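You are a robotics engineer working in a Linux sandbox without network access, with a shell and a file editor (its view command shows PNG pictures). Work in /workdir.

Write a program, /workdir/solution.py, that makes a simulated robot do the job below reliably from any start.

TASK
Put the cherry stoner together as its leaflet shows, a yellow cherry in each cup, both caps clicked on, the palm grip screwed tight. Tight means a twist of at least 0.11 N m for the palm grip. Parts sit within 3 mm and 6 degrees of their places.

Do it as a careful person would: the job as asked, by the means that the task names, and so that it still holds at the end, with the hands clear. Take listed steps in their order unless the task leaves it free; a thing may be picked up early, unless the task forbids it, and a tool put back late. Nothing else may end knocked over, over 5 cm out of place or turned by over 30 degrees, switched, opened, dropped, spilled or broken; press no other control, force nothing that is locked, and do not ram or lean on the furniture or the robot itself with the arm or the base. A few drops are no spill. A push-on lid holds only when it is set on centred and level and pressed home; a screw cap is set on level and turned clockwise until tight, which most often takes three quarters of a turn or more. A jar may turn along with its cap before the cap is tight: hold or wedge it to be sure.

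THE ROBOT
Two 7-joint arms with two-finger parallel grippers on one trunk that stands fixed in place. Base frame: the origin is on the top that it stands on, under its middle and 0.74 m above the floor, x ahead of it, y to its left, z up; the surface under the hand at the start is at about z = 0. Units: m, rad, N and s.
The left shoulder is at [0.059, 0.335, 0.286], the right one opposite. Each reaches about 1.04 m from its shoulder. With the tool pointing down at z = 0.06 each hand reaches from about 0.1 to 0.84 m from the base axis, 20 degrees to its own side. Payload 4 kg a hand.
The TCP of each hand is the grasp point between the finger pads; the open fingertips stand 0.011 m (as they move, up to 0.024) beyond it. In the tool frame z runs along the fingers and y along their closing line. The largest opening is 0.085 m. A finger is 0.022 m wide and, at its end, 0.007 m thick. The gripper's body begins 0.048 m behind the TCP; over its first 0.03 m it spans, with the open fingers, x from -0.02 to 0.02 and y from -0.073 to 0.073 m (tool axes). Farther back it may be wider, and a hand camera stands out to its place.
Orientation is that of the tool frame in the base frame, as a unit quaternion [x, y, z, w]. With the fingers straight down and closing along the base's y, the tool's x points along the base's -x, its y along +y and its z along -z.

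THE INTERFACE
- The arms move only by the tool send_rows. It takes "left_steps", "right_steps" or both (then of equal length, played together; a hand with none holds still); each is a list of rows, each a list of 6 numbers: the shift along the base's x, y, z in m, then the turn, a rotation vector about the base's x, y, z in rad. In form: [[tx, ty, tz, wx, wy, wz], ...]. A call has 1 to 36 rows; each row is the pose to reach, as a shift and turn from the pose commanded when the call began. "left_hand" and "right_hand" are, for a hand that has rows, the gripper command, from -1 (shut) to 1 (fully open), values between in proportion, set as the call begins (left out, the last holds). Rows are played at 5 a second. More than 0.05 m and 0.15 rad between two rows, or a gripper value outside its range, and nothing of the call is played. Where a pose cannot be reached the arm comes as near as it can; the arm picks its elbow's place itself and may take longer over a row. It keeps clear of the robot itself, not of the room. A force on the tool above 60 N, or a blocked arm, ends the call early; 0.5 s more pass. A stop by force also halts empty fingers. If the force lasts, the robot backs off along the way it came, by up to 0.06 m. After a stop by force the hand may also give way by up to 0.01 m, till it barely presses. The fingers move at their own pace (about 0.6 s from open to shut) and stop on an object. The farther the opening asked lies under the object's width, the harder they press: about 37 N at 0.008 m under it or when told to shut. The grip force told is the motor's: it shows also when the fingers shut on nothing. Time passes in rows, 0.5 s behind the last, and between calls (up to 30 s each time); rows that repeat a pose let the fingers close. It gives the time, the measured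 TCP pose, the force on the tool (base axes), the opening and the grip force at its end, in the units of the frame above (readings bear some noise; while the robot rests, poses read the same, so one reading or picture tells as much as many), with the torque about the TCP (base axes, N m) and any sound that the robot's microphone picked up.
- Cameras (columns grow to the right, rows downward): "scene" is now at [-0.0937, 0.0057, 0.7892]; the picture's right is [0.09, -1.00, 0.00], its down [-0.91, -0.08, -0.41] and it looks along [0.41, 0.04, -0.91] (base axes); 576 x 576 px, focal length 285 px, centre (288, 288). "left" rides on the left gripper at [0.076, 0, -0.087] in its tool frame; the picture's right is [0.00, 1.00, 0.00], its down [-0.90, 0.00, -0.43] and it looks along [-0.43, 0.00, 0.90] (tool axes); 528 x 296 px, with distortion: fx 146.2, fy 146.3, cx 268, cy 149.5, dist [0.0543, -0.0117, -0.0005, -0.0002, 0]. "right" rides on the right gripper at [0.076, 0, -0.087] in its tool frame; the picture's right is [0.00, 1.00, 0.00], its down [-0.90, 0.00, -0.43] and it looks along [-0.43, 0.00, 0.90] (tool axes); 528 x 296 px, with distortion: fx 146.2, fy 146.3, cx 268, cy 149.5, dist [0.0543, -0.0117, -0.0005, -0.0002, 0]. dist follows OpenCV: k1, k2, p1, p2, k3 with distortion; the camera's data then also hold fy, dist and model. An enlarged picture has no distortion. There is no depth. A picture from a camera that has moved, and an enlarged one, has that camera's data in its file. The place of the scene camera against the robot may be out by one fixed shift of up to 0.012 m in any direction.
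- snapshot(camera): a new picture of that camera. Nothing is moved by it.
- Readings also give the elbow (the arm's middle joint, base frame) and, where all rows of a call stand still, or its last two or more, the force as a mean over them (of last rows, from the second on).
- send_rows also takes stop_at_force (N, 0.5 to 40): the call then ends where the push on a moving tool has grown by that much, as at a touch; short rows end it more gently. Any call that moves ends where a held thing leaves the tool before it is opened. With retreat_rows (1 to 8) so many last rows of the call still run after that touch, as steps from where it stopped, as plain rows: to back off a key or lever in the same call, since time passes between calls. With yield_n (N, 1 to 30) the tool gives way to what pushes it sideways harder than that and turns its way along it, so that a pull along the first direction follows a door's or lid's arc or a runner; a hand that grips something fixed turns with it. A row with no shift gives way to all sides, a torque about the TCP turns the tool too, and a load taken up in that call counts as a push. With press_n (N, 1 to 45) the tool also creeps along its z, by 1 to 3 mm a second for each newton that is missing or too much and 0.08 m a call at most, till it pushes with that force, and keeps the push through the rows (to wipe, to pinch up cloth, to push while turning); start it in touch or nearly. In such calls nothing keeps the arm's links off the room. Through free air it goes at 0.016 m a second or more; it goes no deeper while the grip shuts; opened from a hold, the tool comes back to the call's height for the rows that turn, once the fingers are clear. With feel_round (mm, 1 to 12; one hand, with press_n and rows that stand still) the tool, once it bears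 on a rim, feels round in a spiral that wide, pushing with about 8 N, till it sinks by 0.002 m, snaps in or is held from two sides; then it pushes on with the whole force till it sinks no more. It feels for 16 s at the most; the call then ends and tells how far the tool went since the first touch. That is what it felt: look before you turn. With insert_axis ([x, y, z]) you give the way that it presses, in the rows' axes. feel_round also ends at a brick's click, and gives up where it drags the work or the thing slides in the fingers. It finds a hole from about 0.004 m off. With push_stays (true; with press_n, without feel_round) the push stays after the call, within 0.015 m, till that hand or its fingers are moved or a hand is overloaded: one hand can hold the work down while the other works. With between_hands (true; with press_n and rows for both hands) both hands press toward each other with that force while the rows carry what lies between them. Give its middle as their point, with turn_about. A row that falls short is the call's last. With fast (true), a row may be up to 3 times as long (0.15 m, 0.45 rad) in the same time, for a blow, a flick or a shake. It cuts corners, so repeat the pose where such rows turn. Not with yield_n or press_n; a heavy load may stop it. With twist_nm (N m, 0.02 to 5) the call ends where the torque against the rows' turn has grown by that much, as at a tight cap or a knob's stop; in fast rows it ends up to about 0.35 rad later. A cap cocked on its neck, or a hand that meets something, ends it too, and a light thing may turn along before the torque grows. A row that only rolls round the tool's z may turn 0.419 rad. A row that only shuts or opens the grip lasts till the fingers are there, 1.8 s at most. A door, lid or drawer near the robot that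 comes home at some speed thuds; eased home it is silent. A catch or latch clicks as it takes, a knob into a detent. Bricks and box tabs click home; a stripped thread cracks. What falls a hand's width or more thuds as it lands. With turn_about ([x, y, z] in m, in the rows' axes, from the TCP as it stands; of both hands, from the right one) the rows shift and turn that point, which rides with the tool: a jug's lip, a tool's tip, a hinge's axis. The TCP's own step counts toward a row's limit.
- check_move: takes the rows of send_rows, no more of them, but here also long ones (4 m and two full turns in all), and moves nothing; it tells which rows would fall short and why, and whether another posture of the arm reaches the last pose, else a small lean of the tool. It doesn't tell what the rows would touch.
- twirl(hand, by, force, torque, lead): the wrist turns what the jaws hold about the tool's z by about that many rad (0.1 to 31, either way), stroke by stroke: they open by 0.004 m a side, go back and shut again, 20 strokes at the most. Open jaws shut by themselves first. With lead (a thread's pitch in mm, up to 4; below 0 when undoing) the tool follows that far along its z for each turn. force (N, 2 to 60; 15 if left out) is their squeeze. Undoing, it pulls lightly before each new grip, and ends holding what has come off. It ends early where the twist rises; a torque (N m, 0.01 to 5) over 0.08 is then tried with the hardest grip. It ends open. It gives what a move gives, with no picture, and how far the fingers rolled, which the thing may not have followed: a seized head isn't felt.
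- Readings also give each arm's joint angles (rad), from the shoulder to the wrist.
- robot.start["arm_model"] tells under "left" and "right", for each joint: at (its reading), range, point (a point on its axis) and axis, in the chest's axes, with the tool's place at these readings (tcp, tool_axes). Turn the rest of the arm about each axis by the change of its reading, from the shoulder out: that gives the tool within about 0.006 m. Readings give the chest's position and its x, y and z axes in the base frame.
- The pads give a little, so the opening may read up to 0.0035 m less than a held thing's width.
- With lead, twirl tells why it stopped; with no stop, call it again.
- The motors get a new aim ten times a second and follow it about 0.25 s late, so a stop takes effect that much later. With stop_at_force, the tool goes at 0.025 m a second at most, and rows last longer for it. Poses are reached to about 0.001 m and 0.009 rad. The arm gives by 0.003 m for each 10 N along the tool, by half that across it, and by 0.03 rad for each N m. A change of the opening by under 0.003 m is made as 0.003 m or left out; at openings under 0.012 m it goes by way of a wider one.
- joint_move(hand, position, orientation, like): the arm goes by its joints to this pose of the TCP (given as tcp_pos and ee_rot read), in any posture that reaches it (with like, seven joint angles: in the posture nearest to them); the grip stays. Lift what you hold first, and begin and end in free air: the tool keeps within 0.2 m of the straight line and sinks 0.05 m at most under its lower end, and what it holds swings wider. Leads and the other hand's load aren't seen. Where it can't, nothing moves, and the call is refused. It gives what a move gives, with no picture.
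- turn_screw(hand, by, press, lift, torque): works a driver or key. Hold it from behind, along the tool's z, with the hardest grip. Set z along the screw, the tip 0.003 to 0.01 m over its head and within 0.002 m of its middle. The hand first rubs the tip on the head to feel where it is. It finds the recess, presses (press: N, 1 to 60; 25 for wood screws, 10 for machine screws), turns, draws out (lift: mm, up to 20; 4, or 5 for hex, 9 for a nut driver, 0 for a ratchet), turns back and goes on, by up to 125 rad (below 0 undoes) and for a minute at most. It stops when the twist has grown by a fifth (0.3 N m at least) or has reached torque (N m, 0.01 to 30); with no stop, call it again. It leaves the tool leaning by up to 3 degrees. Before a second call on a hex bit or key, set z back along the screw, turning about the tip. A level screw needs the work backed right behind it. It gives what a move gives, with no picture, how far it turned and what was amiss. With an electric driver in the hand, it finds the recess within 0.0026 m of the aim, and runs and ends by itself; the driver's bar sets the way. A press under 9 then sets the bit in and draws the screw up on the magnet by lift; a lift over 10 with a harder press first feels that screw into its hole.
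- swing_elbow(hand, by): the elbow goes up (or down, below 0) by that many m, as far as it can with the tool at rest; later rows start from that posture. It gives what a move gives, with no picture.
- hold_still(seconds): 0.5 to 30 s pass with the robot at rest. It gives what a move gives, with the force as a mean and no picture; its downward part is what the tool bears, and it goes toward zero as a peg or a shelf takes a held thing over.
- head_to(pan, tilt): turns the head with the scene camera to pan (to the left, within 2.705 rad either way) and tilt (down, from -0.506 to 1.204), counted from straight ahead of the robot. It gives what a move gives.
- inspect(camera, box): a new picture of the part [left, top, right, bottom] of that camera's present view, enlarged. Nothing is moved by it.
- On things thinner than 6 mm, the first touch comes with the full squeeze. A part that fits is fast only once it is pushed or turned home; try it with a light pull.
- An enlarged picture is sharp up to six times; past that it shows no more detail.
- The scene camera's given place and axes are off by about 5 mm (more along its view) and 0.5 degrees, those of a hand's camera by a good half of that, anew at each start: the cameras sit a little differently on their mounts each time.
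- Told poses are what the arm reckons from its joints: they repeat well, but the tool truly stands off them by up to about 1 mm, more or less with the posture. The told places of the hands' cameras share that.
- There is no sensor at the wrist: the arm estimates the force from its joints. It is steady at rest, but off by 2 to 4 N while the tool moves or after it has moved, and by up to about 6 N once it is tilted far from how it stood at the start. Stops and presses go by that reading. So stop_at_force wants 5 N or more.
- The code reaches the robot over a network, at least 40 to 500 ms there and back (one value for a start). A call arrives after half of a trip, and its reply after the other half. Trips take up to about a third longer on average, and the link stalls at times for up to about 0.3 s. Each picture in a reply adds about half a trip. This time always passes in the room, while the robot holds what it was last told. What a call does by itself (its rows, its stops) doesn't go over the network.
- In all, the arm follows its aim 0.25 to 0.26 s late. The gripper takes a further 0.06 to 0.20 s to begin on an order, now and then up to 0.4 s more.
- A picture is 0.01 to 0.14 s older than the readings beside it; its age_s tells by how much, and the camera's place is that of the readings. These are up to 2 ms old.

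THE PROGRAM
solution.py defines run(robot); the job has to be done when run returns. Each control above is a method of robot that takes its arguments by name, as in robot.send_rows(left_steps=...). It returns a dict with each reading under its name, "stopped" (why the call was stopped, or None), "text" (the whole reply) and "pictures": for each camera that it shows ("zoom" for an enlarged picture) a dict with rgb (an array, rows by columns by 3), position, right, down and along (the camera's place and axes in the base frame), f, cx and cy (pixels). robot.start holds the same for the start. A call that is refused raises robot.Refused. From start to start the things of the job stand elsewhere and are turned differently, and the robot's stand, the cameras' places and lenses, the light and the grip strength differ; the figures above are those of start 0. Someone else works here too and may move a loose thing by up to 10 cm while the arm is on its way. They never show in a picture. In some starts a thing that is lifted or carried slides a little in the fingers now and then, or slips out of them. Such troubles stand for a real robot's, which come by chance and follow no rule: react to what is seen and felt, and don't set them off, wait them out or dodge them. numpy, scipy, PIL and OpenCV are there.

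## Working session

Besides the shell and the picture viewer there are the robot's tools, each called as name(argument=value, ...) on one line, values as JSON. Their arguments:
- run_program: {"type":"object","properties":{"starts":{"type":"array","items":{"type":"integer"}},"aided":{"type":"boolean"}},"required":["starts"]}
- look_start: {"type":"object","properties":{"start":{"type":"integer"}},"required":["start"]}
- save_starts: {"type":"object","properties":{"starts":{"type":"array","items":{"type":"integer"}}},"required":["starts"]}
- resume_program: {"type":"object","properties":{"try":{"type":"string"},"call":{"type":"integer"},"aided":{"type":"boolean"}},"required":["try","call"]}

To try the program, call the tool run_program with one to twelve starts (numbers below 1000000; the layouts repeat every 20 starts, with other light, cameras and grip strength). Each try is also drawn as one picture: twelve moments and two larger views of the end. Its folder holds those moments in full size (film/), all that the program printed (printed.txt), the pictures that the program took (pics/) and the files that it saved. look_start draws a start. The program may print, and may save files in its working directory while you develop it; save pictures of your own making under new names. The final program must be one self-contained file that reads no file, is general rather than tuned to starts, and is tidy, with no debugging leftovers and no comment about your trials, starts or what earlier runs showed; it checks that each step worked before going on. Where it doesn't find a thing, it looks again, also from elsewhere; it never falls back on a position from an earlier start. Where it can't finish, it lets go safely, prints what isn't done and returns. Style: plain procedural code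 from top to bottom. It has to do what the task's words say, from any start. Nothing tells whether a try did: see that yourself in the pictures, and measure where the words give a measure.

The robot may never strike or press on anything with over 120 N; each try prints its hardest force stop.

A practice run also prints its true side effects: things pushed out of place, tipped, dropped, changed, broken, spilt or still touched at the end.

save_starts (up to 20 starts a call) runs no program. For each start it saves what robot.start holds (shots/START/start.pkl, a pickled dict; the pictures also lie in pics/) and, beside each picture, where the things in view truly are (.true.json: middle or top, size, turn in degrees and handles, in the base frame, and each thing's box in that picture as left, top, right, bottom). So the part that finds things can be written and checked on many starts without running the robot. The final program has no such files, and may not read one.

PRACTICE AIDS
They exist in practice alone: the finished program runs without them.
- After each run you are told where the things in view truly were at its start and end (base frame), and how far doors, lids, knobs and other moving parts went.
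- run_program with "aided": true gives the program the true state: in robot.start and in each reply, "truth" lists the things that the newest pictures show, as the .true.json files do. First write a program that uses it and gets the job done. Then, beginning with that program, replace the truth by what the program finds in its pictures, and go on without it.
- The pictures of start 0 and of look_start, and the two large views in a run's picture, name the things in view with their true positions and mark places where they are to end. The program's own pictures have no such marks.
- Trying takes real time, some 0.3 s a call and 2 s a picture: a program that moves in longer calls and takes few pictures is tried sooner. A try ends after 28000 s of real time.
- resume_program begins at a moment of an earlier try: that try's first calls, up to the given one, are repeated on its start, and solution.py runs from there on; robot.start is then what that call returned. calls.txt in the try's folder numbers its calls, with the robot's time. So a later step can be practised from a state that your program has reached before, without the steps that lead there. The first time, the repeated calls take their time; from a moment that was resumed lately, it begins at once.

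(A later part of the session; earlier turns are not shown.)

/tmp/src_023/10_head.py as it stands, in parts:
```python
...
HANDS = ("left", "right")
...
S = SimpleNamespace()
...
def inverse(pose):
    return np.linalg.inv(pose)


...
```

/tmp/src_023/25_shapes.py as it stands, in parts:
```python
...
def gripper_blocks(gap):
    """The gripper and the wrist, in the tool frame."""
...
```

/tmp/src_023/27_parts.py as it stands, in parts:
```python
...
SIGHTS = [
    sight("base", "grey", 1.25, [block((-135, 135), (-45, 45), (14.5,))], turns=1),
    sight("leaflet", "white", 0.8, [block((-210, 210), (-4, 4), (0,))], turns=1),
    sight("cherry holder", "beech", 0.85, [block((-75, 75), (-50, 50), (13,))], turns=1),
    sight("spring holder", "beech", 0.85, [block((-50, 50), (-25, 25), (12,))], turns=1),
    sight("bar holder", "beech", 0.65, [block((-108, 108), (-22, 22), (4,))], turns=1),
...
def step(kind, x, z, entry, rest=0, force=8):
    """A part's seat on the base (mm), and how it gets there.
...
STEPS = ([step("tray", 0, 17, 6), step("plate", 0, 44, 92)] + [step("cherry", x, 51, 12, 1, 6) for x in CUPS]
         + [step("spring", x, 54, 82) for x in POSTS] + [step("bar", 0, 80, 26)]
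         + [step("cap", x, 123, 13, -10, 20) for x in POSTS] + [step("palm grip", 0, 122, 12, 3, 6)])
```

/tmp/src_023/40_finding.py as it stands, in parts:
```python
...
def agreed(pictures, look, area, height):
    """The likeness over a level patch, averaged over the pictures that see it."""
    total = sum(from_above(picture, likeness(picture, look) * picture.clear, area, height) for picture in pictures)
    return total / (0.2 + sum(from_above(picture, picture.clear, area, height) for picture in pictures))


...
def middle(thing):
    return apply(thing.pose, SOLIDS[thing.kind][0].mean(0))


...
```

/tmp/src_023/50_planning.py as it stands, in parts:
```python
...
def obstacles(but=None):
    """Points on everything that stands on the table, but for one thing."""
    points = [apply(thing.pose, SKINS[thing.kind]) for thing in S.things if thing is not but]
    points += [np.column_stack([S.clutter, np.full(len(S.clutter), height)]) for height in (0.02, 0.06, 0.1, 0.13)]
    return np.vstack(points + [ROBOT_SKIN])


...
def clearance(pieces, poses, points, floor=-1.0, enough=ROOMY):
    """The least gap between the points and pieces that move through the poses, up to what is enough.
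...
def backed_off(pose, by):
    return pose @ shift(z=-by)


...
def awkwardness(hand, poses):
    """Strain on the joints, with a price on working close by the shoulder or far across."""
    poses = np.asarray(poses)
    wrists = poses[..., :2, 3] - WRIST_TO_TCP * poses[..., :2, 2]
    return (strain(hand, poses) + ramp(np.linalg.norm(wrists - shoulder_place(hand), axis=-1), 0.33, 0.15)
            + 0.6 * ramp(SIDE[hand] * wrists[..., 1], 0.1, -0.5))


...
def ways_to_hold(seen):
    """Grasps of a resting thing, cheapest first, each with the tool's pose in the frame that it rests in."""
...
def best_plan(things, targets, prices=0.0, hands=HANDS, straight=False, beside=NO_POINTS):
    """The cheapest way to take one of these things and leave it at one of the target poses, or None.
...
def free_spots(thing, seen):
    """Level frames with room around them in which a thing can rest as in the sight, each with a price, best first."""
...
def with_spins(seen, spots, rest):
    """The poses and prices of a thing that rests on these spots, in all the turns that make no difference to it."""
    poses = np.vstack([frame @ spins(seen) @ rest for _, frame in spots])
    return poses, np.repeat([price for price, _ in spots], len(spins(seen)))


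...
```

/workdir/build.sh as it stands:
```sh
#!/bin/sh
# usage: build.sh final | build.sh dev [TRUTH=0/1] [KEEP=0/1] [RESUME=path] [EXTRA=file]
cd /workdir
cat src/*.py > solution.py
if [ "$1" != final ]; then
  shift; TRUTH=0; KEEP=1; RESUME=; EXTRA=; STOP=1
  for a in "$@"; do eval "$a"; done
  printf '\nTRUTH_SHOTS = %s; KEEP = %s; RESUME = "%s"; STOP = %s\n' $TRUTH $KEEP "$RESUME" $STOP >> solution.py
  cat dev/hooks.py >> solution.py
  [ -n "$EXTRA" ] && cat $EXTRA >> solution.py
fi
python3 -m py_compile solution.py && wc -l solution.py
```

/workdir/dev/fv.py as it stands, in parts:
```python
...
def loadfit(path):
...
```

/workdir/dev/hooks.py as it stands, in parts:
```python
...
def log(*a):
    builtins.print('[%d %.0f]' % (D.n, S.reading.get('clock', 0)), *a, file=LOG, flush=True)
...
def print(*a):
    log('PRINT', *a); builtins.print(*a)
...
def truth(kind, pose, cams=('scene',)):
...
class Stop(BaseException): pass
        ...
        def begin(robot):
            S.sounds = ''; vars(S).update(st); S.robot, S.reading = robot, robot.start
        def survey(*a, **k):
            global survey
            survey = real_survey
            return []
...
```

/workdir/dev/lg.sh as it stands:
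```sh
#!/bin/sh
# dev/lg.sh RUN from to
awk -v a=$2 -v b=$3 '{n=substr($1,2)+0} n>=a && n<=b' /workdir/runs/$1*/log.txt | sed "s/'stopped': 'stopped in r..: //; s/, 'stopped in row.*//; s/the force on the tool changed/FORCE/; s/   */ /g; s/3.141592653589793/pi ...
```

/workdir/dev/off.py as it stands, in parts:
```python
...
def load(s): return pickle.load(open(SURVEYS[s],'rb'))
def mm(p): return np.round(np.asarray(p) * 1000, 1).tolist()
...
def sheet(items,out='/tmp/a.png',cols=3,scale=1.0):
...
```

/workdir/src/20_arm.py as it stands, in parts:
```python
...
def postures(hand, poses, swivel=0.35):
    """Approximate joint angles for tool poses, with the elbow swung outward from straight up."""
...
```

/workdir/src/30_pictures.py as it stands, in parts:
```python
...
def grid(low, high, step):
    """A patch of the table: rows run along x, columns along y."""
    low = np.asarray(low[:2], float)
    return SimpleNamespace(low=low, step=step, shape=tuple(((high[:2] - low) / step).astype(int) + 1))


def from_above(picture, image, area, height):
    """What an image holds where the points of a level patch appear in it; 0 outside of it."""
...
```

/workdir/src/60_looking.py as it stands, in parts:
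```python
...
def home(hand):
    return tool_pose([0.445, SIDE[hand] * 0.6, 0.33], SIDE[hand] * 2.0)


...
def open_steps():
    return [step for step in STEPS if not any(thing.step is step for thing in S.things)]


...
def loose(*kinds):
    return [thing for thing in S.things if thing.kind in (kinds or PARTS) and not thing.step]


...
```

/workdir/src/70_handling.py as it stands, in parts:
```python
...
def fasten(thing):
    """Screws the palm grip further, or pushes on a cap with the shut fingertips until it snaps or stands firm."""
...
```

View /workdir/runs/024_start79/film.png

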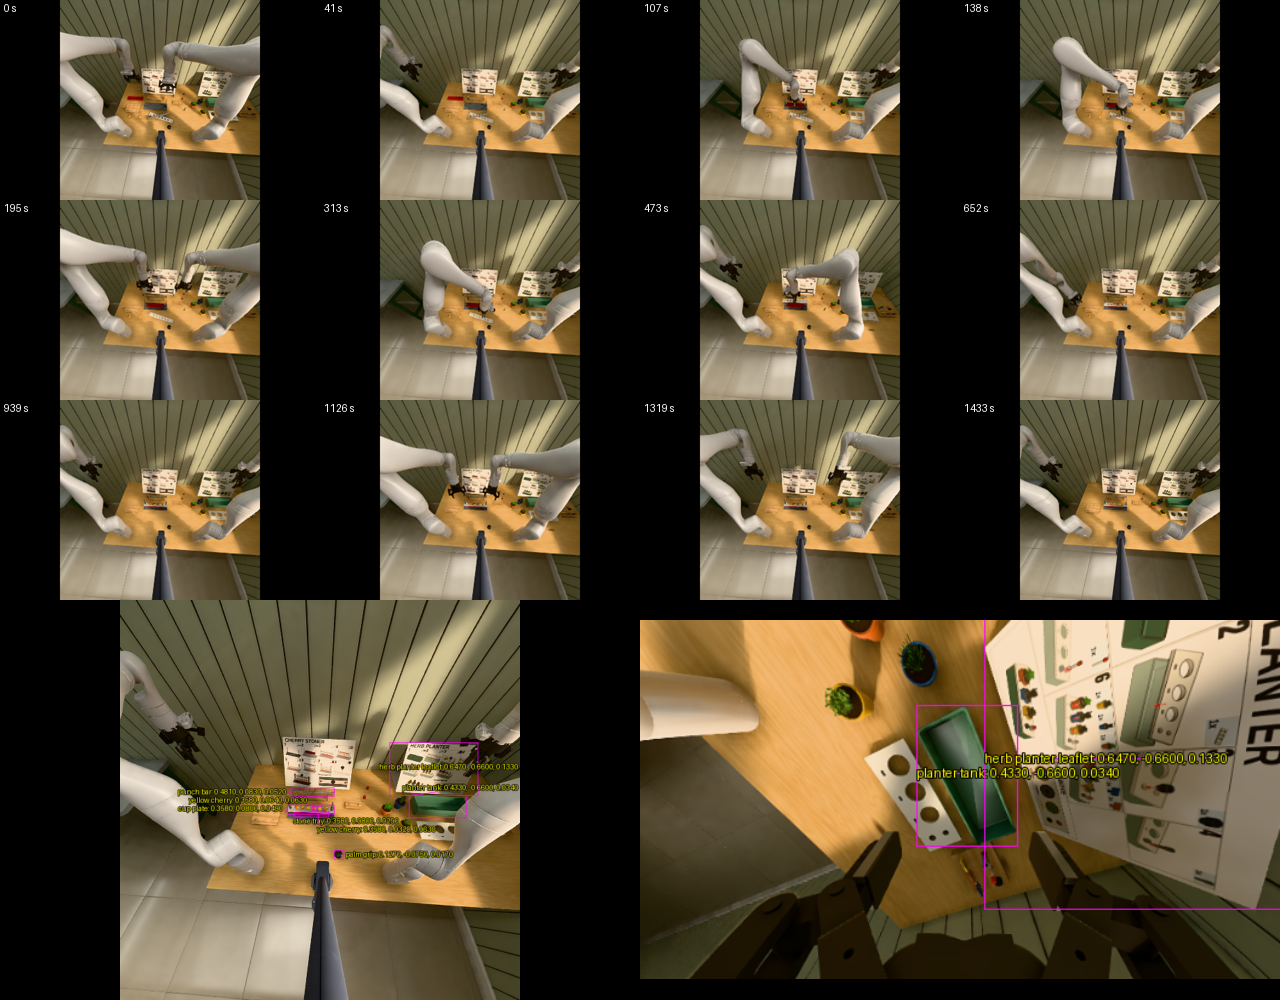

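```bash
cd /workdir && sh dev/lg.sh 024_start76 48 79 170 | grep -v "stock\|hand=1.0\|offset\|calib"; for s in 76 78 79; do grep -o "('bar holder[^)]*)" runs/024_start$s/log.txt | tr '\n' ' '; echo; done; grep -o "('bar holder[^)]*)" runs/023_start64/log.txt | tr '\n' ' '; sh dev/lg.sh 024_start76 395 406 170; ls -laS runs/024_start79/fit* | head -3;  ls -laS runs/024_start76/fit* | head -3
```

```text
[48 36] WORK tray [0.0, 0.0, 17.0]
[49 70] rows left 22 hand=0.55 -> [356.7, -22.2, 186.7] gap 66.4 F [-0.6, 0.4, 0.6] 
[51 70] confirm base match 0.94 moved [-0.2, 1.5, 0] turned [0, 0.0, 0.2] (2 pics to #42)
[51 70] plan tray left cost 0.37 (0, 0, 0) gap 66.0 from [461.4, 257.0, 0.0] to [357.1, -21.3, 43.7]
[52 73] rows left 11 hand=0.55 -> [461.8, 257.8, 160.5] gap 66.4 F [-0.7, -1.3, 1.6] 
[53 77] rows left 2 stop=8.0 -> [461.6, 256.9, 96.6] gap 66.4 F [0.0, 0.1, 1.3] 
[55 77] confirm tray match 0.93 moved [0.2, 0.8, -1.9] turned [0, 0, 0.1] (2 pics to #44)
[56 81] rows left 3 stop=8.0 -> [461.9, 257.5, 26.8] gap 66.4 F [0.3, -1.2, 3.1] 
[58 81] confirm tray match 0.80 moved [0.1, 0.5, -1.0] turned [0, 0, 0.1] (2 pics to #46)
[59 84] rows left 1 hand=-1.0 -> [461.9, 257.5, 27.2] gap 48.1 F [-0.9, -1.0, 1.3] 
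[60 87] rows left 2 stop=15 -> [462.2, 257.8, 97.1] gap 48.1 F [-0.8, -1.2, -0.6] 
[61 90] rows left 12 -> [355.8, -20.4, 187.1] gap 48.1 F [-0.2, -0.9, 0.2] 
[64 90] load tray match 0.77 moved [0.8, 0, 0.1] turned [0.0, 0.0, 0] (3 pics to #49) 
[65 90] confirm base match 0.80 moved [-1.5, -0.5, 0] turned [0, 0, 0.0] (1 pics to #50)
[66 98] rows left 4 stop=8.0 -> [356.1, -20.6, 58.3] gap 48.1 F [0.2, -1.0, 2.1] 
[69 98] load tray match 0.82 moved [0, 0, 0.2] turned [0.0, 0.0, 0] (3 pics to #53) 
[69 98] feel to [356.8, -20.1, 43.8]
[70 101] rows left 10 stop=6.0 -> [357.3, -20.3, 44.2] gap 48.1 F [-0.4, -0.7, 1.2] 
[71 102] rows left 1 hand=0.34 -> [357.1, -20.2, 44.0] gap 56.8 F [-0.5, -0.7, 1.1] 
[72 106] rows left 2 stop=8.0 -> [356.1, -20.0, 114.5] gap 56.8 F [-0.2, -0.9, -1.0] 
[75 106] in_place True tray match 0.82 moved [-0.3, 1.1, 0.2] turned [0, 0.0, 0.0] (3 pics to #56)
[75 106] WORK plate [0.0, 0.0, 44.0]
[75 106] plan bar left cost 2.19 (-32, 0, 0) gap 30.0 from [136.4, -48.8, 17.1] to [465.4, 216.1, 29.0]
[76 110] rows left 9 hand=-0.29 -> [171.4, -77.2, 106.2] gap 29.6 F [1.3, -1.2, 0.3] 
[78 110] confirm FAILED bar match 0.09 moved [2.8, -1.5, -0.3] turned [0.0, 0, -0.4] (2 pics to #58)
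[78 110] PRINT Setback: the bar is not where it was.
[79 114] rows left 2 stop=8.0 -> [171.2, -74.6, 156.0] gap 29.6 F [-0.3, -1.3, -0.5] 
('bar holder', [472, -19, 0], 1.07) ('bar holder', [472, -16, 0], 1.12) ('bar holder', [472, -23, 0], 1.14) ('bar holder', [472, -23, 0], 1.13) ('bar holder', [472, -19, 0], 1.12) ('bar holder', [472, -23, 0], 1.13) ('bar holder', [472, -23, 0], 1.13) ('bar holder', [472, -23, 0], 1.13) 
('bar holder', [372, -22, 0], 1.1) 
('bar holder', [405, 366, 0], 0.91) 
('bar holder', [472, -18, 0], 1.04) ('bar holder', [472, -22, 0], 1.07) ('bar holder', [472, -18, 0], 1.04) [395 638] in_place True bar match 0.61 moved [-0.1, -1.7, 2.0] turned [0, 0.0, 0.0] (3 pics to #229)
[395 638] WORK cap [-116.0, 0.0, 123.0]
[395 638] plan cap right cost 0.27 (0, 0, 0) gap 36.0 from [430.7, -356.4, 0] to [356.6, -137.3, 152.9]
[396 644] rows left 21 hand=1.0 -> [444.6, 599.6, 329.5] gap 84.7 F [-1.6, -1.2, 1.3] 
[397 648] rows right 11 hand=-0.15 -> [431.5, -356.4, 145.1] gap 36.0 F [-0.7, 0.9, 1.0] 
[398 650] rows right 1 stop=8.0 -> [431.1, -356.7, 99.5] gap 36.0 F [-1.4, 1.5, 0.1] 
[399 650] confirm cap match 0.59 moved [0.4, 0.4, 0] turned [0.0, 0.0, 0] (1 pics to #230)
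[400 654] rows right 3 stop=8.0 -> [431.4, -355.7, 29.3] gap 36.0 F [-0.2, 0.8, 0.9] 
[401 654] confirm cap match 0.63 moved [0.1, 0, -0.1] turned [0.0, 0, 0] (1 pics to #231)
[402 656] rows right 1 hand=-1.0 -> [431.4, -355.8, 29.6] gap 17.7 F [0.0, 0.8, 1.0] 
[403 656] grip cap match 0.64 moved [0.3, 0.3, 0] turned [0, 0, 0] (1 pics to #232)
[404 660] rows right 2 stop=15 -> [431.3, -356.1, 100.1] gap 17.7 F [-1.1, -1.0, 0.7] 
[405 663] rows right 16 -> [385.8, -193.1, 175.1] gap 0.0 F [-2.3, 1.1, -0.2] {the held thing left the tool; ', 'heard': 'thud'
[405 663] PRINT Setback: the cap has slipped.
[406 664] rows right 1 hand=-0.36 -> [385.7, -193.2, 174.8] gap 26.7 F [-2.3, 1.3, -0.2] 
-rw-r--r-- 1 agent agent 19533877 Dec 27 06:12 runs/024_start79/fit0206.pkl
-rw-r--r-- 1 agent agent 19514241 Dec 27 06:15 runs/024_start79/fit0309.pkl
-rw-r--r-- 1 agent agent 19337311 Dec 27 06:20 runs/024_start79/fit0581.pkl
-rw-r--r-- 1 agent agent 11109150 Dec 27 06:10 runs/024_start76/fit0128.pkl
-rw-r--r-- 1 agent agent 10939616 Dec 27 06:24 runs/024_start76/fit0773.pkl
-rw-r--r-- 1 agent agent 10926728 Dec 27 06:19 runs/024_start76/fit0541.pkl
```

```bash
cd /workdir && ls runs/024_start76/state* runs/022_start42/state* runs/022_start52/state* | sed 's/.*start//' | tr '\n' ' '; cat > dev/st.py <<'E'
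# load a saved state offline: exec after off.py
def load_state(path):
    st, steps, sights = pickle.load(open(path,'rb'))
    ident = lambda L, x: [k for k, y in enumerate(L) if y is x][0]
    for t in st['things']:
        if t.step: t.step = STEPS[ident(steps, t.step)]
        if hasattr(t, 'seen'): t.seen = [x for x in SIGHTS if x.kind == t.kind and np.abs(x.rest - t.seen.rest).max() < 0.01][0]
    vars(S).update(st); S.reading_offset=dict.fromkeys(HANDS,np.zeros((2,3)))
    S.reading={}
    for h in HANDS:
        S.reading.update({h+'_tcp_pos':home(h)[:3,3],h+'_ee_rot':Rotation.from_matrix(home(h)[:3,:3]).as_quat(),h+'_joint angles':postures(h,home(h)),h+'_finger_gap':0.085})
E
cat > /tmp/p1.py <<'E'
__name__='x'
exec(open('/workdir/dev/off.py').read()); exec(open('/workdir/dev/st.py').read())
load_state(sys.argv[1]); step=open_steps()[0]
for t in loose(step.kind):
    print(t.kind,mm(middle(t)),'axis',t.pose[:3,2].round(2),'rest',t.seen.rest[2,2].round(2))
    spots=free_spots(t,t.seen); print(len(spots))
    p=best_plan([t],*with_spins(t.seen,spots[:60],t.seen.rest)); print(p and (p.hand,p.cost,p.way.style))
    pts=obstacles(but=t)
    for way in ways_to_hold(t.seen):
        if way.gap<0.03: continue
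        pose=t.pose@inverse(t.seen.rest)@way.pose
        c=clearance(gripper_blocks(way.gap),[backed_off(pose,b) for b in (0,.02,.045,.07)],pts)
        if c>0: print(way.style,'clear %.1f'%(1000*c),[float(awkwardness(h,pose).round(2)) for h in HANDS])
E
python3 /tmp/p1.py runs/024_start76/state0492.pkl
```

```text
42/state0048.pkl 42/state0078.pkl 42/state0113.pkl 42/state0133.pkl 42/state0154.pkl 42/state0175.pkl 42/state0195.pkl 42/state0214.pkl 42/state0235.pkl 42/state0311.pkl 42/state0339.pkl 42/state0373.pkl 42/state0456.pkl 42/state0538.pkl 42/state0559.pkl 42/state0575.pkl 42/state0597.pkl 42/state0706.pkl 42/state0802.pkl 42/state0898.pkl 42/state0994.pkl 42/state1090.pkl 42/state1186.pkl 52/state0048.pkl 52/state0077.pkl 52/state0094.pkl 52/state0128.pkl 52/state0148.pkl 52/state0169.pkl 52/state0188.pkl 52/state0208.pkl 52/state0233.pkl 52/state0253.pkl 52/state0280.pkl 52/state0310.pkl 52/state0343.pkl 52/state0422.pkl 52/state0501.pkl 52/state0522.pkl 52/state0581.pkl 52/state0640.pkl 52/state0699.pkl 52/state0758.pkl 52/state0817.pkl 52/state0876.pkl 76/state0048.pkl 76/state0075.pkl 76/state0128.pkl 76/state0159.pkl 76/state0177.pkl 76/state0194.pkl 76/state0211.pkl 76/state0227.pkl 76/state0245.pkl 76/state0264.pkl 76/state0286.pkl 76/state0309.pkl 76/state0328.pkl 76/state0395.pkl 76/state0473.pkl 76/state0492.pkl 76/state0549.pkl 76/state0607.pkl 76/state0665.pkl 76/state0723.pkl 76/state0781.pkl cap [357.9, -177.6, 9.0] axis [-0.99  0.13  0.  ] rest 0.0
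400
None
```

```bash
cd /workdir && sh dev/lg.sh 024_start77 331 378 200 | grep -v "confirm cap\|hand=1.0"; grep FINAL runs/024_start77/log.txt | grep -o "('cap[^)]*)"
```

```text
[332 507] rows right 12 hand=-0.15 -> [296.9, -365.0, 130.2] gap 36.3 F [1.1, -1.5, 0.1] 
[333 509] rows right 1 stop=8.0 -> [297.4, -365.3, 91.9] gap 36.3 F [1.6, -0.3, 0.8] 
[335 512] rows right 3 stop=8.0 -> [274.6, -378.2, 28.0] gap 36.3 F [1.1, -1.9, -0.4] 
[337 514] rows right 1 hand=-1.0 -> [274.6, -378.1, 28.2] gap 17.2 F [1.2, -1.8, -0.4] 
[338 514] grip cap match 0.62 moved [0.5, 0.1, -0.1] turned [0, 0, 0.0] (1 pics to #184)
[339 517] rows right 2 stop=15 -> [290.0, -368.9, 94.3] gap 17.2 F [0.7, -0.8, -1.5] 
[340 520] rows right 10 -> [364.8, -136.7, 200.8] gap 17.2 F [-0.3, -0.8, 0.3] 
[342 520] load cap match 0.37 moved [0, 0, 0.2] turned [0, 0.0, 0] (2 pics to #186) 
[344 520] confirm base match 0.97 moved [-0.3, 0.0, 0] turned [0, 0, -0.1] (2 pics to #188)
[345 522] rows right 2 stop=8.0 -> [363.8, -136.3, 173.0] gap 17.2 F [-0.8, 0.2, 2.1] 
[347 522] load cap match 0.37 moved [0.0, 0.0, -0.6] turned [0.0, 0.0, 0] (2 pics to #190) 
[347 522] feel to [364.0, -136.4, 154.1]
[348 526] rows right 13 stop=6.0 -> [365.5, -136.4, 155.1] gap 17.2 F [2.7, -0.5, 2.0] 
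[349 527] rows right 1 stop=20 -> [366.2, -136.3, 148.6] gap 17.6 F [0.2, -0.5, 18.6] {'heard': 'snap'}
[350 529] rows right 1 hand=-0.36 -> [366.1, -136.3, 148.3] gap 27.3 F [-1.0, 0.6, 0.7] 
[351 532] rows right 2 stop=8.0 -> [392.5, -136.6, 204.9] gap 27.3 F [0.1, -0.3, -0.7] 
[351 532] WORK cap [116.0, 0.0, 123.0]
[351 532] plan cap right cost 2.93 (0, 12, 0) gap 36.0 from [475.7, -145.4, 0.0] to [355.0, 93.6, 152.5]
[352 544] rows right 17 hand=-0.15 -> [475.4, -163.2, 100.3] gap 36.1 F [-0.9, 0.7, 0.9] 
[353 545] rows right 1 stop=8.0 -> [475.8, -163.5, 97.7] gap 36.1 F [-0.8, 0.8, -0.1] 
[355 549] rows right 3 stop=8.0 -> [475.4, -149.6, 29.4] gap 36.1 F [-1.0, 0.6, 1.3] 
[357 550] rows right 1 hand=-1.0 -> [475.3, -149.6, 29.5] gap 18.0 F [-0.9, 0.7, 1.3] 
[358 550] grip cap match 0.53 moved [-0.1, -1.2, -0.1] turned [0, 0.0, 0.0] (1 pics to #193)
[359 554] rows right 2 stop=15 -> [475.3, -158.4, 98.1] gap 18.0 F [-2.1, 0.1, -0.5] 
[360 557] rows right 12 -> [354.8, 94.3, 202.3] gap 18.0 F [0.2, 0.5, 0.7] sw -0.30 
[362 557] load SLID cap match 0.38 moved [0.1, -0.1, -5.7] turned [0.0, 0, 0.0] (2 pics to #195) 
[364 557] confirm base match 0.95 moved [-0.7, -1.0, 0.0] turned [0, 0, 0.0] (2 pics to #197)
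[365 559] rows right 2 stop=8.0 -> [354.6, 92.4, 179.7] gap 18.0 F [-0.1, 0.5, 0.1] sw -0.30 
[367 559] load cap match 0.42 moved [0.0, -0.1, 0.1] turned [0.0, 0, 0] (2 pics to #199) 
[367 559] feel to [354.9, 93.0, 161.2]
[368 563] rows right 13 stop=6.0 -> [354.3, 92.9, 160.8] gap 18.0 F [-0.9, 2.9, 2.0] sw -0.30 
[369 564] rows right 1 stop=20 -> [354.7, 93.5, 152.8] gap 18.0 F [-4.4, -0.5, 9.9] sw -0.30 
[370 566] rows right 1 hand=-0.36 -> [354.6, 93.3, 153.0] gap 26.8 F [-1.2, 0.0, 0.3] sw -0.29 {'heard': 'snap'}
[371 569] rows right 2 stop=8.0 -> [342.4, 85.4, 217.2] gap 26.8 F [0.8, 0.4, -0.9] sw -0.27 
[371 569] WORK palm grip [0.0, 0.0, 122.0]
[371 569] plan palm grip left cost 0.46 (0, 0, 0) gap 58.0 from [196.9, -139.6, 0] to [358.0, -20.6, 159.9]
[373 582] rows left 31 hand=0.36 -> [196.8, -139.6, 107.4] gap 58.1 F [1.6, 0.6, -0.8] 
[374 582] confirm palm grip match 0.85 moved [-0.1, 1.3, 0] turned [0.0, 0.0, 0] (1 pics to #200)
[375 586] rows left 3 stop=8.0 -> [197.4, -138.5, 37.4] gap 58.1 F [0.0, 1.0, -1.2] 
[376 586] confirm palm grip match 0.80 moved [-0.1, 0.1, 0.0] turned [0, 0.0, 0.0] (1 pics to #201)
[377 587] rows left 1 hand=-1.0 -> [197.5, -138.6, 37.7] gap 38.5 F [-0.2, 1.0, -1.0] 
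[378 587] grip palm grip match 0.75 moved [0.3, 0.3, 0.0] turned [0, 0.0, 0] (1 pics to #202)
('cap', [0.358, -0.136, 0.133], 0)
('cap', [0.358, 0.096, 0.134], 0)
```

```bash
cd /workdir && cat > /tmp/x1.py <<'E'
def experiment(robot):
    begin(robot)
    cap=[t for t in S.things if t.kind=='cap' and t.step and t.step.seat[0,3]>0][0]
    log('before',truth('cap',cap.pose))
    cap.fast=False
    fasten(cap)
    log('after',truth('cap',cap.pose), S.sounds)
E
./build.sh dev TRUTH=1 STOP=1 RESUME=/workdir/runs/024_start77/state0371.pkl EXTRA=/tmp/x1.py
```

```text
1858 solution.py
```

resume_program(try="runs/024_start77", call=371, aided=true)

```text
start 77: the program ran to its end; ended at 587 s after 9 calls; force stops 0; side effects: none; picture: runs/025_start77/film.png
truly, at the start (base frame, m): stone tray middle [0.493, 0.276, 0.012], turned -86.0 degrees; cup plate middle [0.261, -0.096, 0.005], turned -90.0 degrees; yellow cherry middle [0.406, 0.218, 0.012], turned -9.0 degrees; yellow cherry middle [0.375, 0.344, 0.012], turned -162.0 degrees; yellow cherry middle [0.275, -0.101, 0.022], turned 104.0 degrees; yellow cherry middle [0.189, 0.353, 0.012], turned -47.0 degrees; yellow cherry middle [0.222, 0.155, 0.012], turned 174.0 degrees; yellow cherry middle [0.195, -0.054, 0.012], turned 137.0 degrees; return spring middle [0.518, -0.16, 0.028], turned 35.0 degrees; return spring middle [0.201, -0.294, 0.028], turned -116.0 degrees; punch bar middle [0.458, 0.015, 0.037], turned -81.0 degrees; post cap middle [0.267, -0.382, 0.01], turned 45.0 degrees; post cap middle [0.475, -0.145, 0.01], turned -180.0 degrees; palm grip middle [0.196, -0.139, 0.017], turned -30.0 degrees; cherry stoner leaflet middle [0.646, -0.048, 0.133], turned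 -91.0 degrees; cherry holder middle [0.318, 0.24, 0.007], turned -90.0 degrees
truly, at the end (base frame, m): stone tray middle [0.358, -0.021, 0.029], turned -90.0 degrees; cup plate middle [0.358, -0.02, 0.049], turned -90.0 degrees; yellow cherry middle [0.358, -0.068, 0.063], turned -53.0 degrees; yellow cherry middle [0.358, 0.028, 0.063], turned 91.0 degrees; yellow cherry middle [0.358, -0.1, 0.063], turned -15.0 degrees; yellow cherry middle [0.358, 0.06, 0.063], turned 73.0 degrees; yellow cherry middle [0.358, -0.004, 0.063], turned 24.0 degrees; yellow cherry middle [0.358, -0.036, 0.063], turned -71.0 degrees; return spring middle [0.358, -0.136, 0.082], turned -115.0 degrees; return spring middle [0.357, 0.095, 0.082], turned -75.0 degrees; punch bar middle [0.358, -0.021, 0.107], turned -90.0 degrees; post cap middle [0.358, -0.136, 0.133], turned 20.0 degrees; post cap middle [0.358, 0.096, 0.134], turned 120.0 degrees; palm grip middle [0.196, -0.139, 0.017], turned -30.0 degrees; stoner base middle [0.358, -0.02, 0.068], turned -90.0 degrees; punch bar holder middle [0.458, 0.015, 0.023], turned -81.0 degrees
```

```bash
cd /workdir && cut -c1-200 runs/025_start77/log.txt | head -12; grep -h "stop=20" runs/024_*/log.txt | sed 's/.*-> //' | cut -c1-130; grep -h FINAL runs/02[0-4]*/log.txt | grep -o "('cap', \[[^)]*)" | grep -o "0\.13[0-9]\]" | sort | uniq -c
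```

```text
[372 569] before TRUE-belief [-0.0, 0.6, 1.0] tilt 0 dyaw 30.0
[372 569] FASTEN cap
[373 575]    rows right 24 hand=1.0 -> [444.6, -600.3, 329.6] gap 84.7 F [0.8, 0.7, -0.4] sw -0.35 
[374 580]    rows left 20 hand=-1.0 -> [357.8, 95.4, 216.8] gap 0.0 F [0.2, 1.0, 0.6] sw -0.22 
[376 580]   confirm base match 0.95 moved [0.4, 0.9, -0.0] turned [-0.0, -0.0, 0.1] (2 pics to #2)
[377 584]    rows left 2 stop=25 -> [358.3, 95.4, 168.8] gap 0.0 F [0.3, 0.0, 0.3] sw -0.24 {'stopped': 'stopped in r..: the force on the tool changed ', 'stopped in row 2 (left hand)': 'the force on 
[378 587]    rows left 2 stop=8.0 -> [357.9, 95.5, 216.8] gap 0.0 F [0.4, 0.4, -0.6] sw -0.21 
[379 587] after TRUE-belief [-0.0, 0.6, 1.0] tilt 0 dyaw 30.0 NoneNone
[379 587] FINAL [('tray', [0.358, -0.021, 0.029], 0), ('plate', [0.358, -0.02, 0.049], 0), ('cherry', [0.358, -0.068, 0.063], 2), ('cherry', [0.358, 0.028, 0.063], 7), ('cherry', [0.358, -0.1, 0.063],
[379 587] END cpu 1 pics 2
[364.8, -136.1, 149.5] gap 17.9 F [2.6, -0.6, 0.3]  {'stopped': 'stopped in r..: the force on the tool changed ', 'heard': 'snap',
[357.6, 95.8, 152.1] gap 17.3 F [-3.3, -5.3, 20.2]  {'heard': 'snap'}
[357.9, -136.8, 151.8] gap 17.6 F [-0.1, 1.0, 3.9]  {'stopped': 'stopped in r..: the force on the tool changed ', 'heard': 'snap',
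[356.3, 96.9, 152.2] gap 17.3 F [0.2, 3.6, 2.1]  {'stopped': 'stopped in r..: the force on the tool changed ', 'heard': 'snap', 's
[355.0, -134.1, 149.5] gap 17.5 F [2.2, -2.9, 17.2]  {'heard': 'snap'}
[357.7, 95.6, 151.3] gap 17.5 F [-0.2, 2.4, -0.5] sw -0.17 {'stopped': 'stopped in r..: the force on the tool changed ', 'heard': 
[308.0, -85.2, 151.3] gap 17.7 F [-2.3, 8.4, 22.0]  {'heard': 'snap'}
[310.8, 146.7, 149.6] gap 17.7 F [-0.9, 3.4, 18.8]  {'heard': 'snap'}
[357.2, -135.5, 152.4] gap 18.0 F [3.2, 1.1, 1.7]  {'stopped': 'stopped in r..: the force on the tool changed ', 'heard': 'snap', 
[354.7, 95.1, 151.3] gap 17.6 F [-3.2, -3.9, 15.3] sw -0.11 {'heard': 'snap'}
[309.0, -86.2, 150.2] gap 18.0 F [-0.2, -3.5, 19.7]  {'heard': 'snap'}
[310.6, 147.1, 149.0] gap 18.0 F [1.2, -1.0, 17.0] sw -0.15 {'heard': 'snap'}
[357.6, -135.3, 151.7] gap 17.7 F [0.5, 2.4, 16.1]  {'heard': 'snap'}
[366.2, -136.3, 148.6] gap 17.6 F [0.2, -0.5, 18.6]  {'heard': 'snap'}
[354.7, 93.5, 152.8] gap 18.0 F [-4.4, -0.5, 9.9] sw -0.30 
[262.0, -134.2, 150.2] gap 17.2 F [2.6, 0.6, 17.7]  {'heard': 'snap'}
[257.7, 96.8, 151.6] gap 17.2 F [3.9, -3.6, 17.9] sw -0.16 {'heard': 'snap'}
     49 0.133]
      1 0.134]
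```

```bash
cd /workdir && cat > /tmp/v4.py <<'E'
__name__='x'
exec(open('/workdir/dev/fv.py').read())
items=[]
for run,n,c in (('024_start79',168,0.08),('024_start76',128,-0.02)):
    d=loadfit('runs/%s/fit%04d.pkl'%(run,n)); P=d['pictures']
    area=grid([0.2,c-0.35],np.array([0.6,c+0.45]),0.002)
    w=sum(from_above(p,p.clear,area,0.004) for p in P)+0.01
    rgb=np.dstack([sum(from_above(p,p.rgb[...,k]*p.clear,area,0.004) for p in P)/w for k in range(3)])
    items+=[(run,rgb.clip(0,255).astype(np.uint8)[::-1,::-1]),('beech',agreed(P,'beech',area,0.004)[::-1,::-1]),('b46',agreed(P,'beech',area,0.043)[::-1,::-1])]
sheet(items,cols=3)
E
python3 /tmp/v4.py; cat dev/det.py | head -40; cat dev/detall.sh
```

```text
exec(open('/workdir/dev/off.py').read())
A=grid(np.array([0.0,-0.6]),np.array([0.75,0.65]),0.002)
def centre(kind,pose):
    p=np.vstack(SOLIDS[kind]); return apply(pose,(p.min(0)+p.max(0))/2)
for s in map(int,sys.argv[1:]):
    P=sum(survey(s),[]); S.clutter=np.zeros((0,2)); known=[]; out=[]; t0=time.time()
    for k in ('base','tray','plate','leaflet','bar','clutter','cherry holder','spring holder','bar holder','palm grip','cap','cherry','spring'):
        if k=='clutter':
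            S.clutter=find_clutter(P,A,known); out.append('clutter %d y%s'%(len(S.clutter),mm(np.percentile(S.clutter[:,1],[0,100])) if len(S.clutter) else '')); continue
        if k=='bar holder' and [t for t in known if t.kind=='bar' and t.pose[2,2]>.9]: continue
        T=[t for t in TRUTH[s%20] if t['kind']=={'palm grip':'grip'}.get(k,k)]
        n=PARTS.get(k,1); F=search(k,n+1,P,A,known); known+=F[:n]; o=[]
        for i,f in enumerate(F):
            c=centre(k,f.pose); e=min([(c-t['centre']) for t in T]+[np.ones(3)],key=np.linalg.norm); d=np.linalg.norm(e)*1000
            o.append(('x' if i>=n else '')+'%d'%(f.merit*100)+('L' if f.pose[2,2]<.5 else '')+('' if i>=n and d>10 or d<2.5 or not T else '(%.0f %.0f %.0f)'%tuple(e*1000) if d<20 else '(@%d,%d)'%tuple(c[:2]*1000)))
        out.append(k[:2]+k.split()[-1][:1]+' '+' '.join(o)+(' MISSING' if len(F)<n else ''))
    print(s,'%.0fs'%(time.time()-t0),'; '.join(out),flush=True)
    pickle.dump((known,S.clutter),open(f'/tmp/world{s}.pkl','wb'))
export OMP_NUM_THREADS=1; cd /workdir; (python3 dev/det.py 20 21 22 23 24 25 26 27 28 29 > /tmp/o1 & python3 dev/det.py 30 31 32 33 34 35 36 37 38 39 46 > /tmp/o2; wait); cat /tmp/o1 /tmp/o2
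```

View /tmp/a.png

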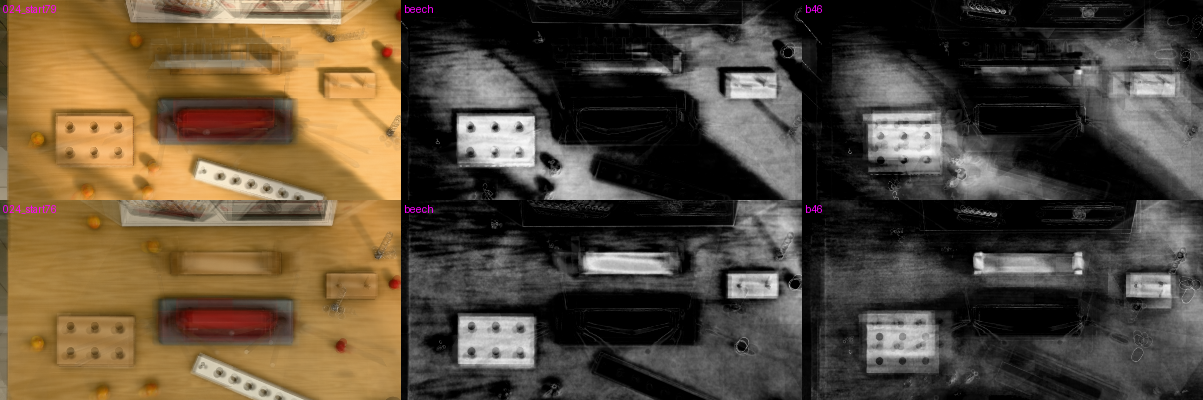

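```bash
cd /workdir && cat > dev/dump.py <<'E'
def experiment(robot):
    global take_stock
    def take_stock(pictures, area, mounted):
        pickle.dump(dict(mount=S.mount, area=area, truth=robot.start.get('truth'), pictures=[dict(camera=p.camera, rgb=cv2.imencode('.png', p.rgb)[1], told=p.told, f=p.f, centre=p.centre, clear=np.packbits(p.clear), wood=p.wood) for p in pictures]), open('first.pkl', 'wb'))
        raise Stop()
    begin(robot); survey()
E
./build.sh dev TRUTH=0 STOP=1 EXTRA=dev/dump.py
```

```text
1857 solution.py
```

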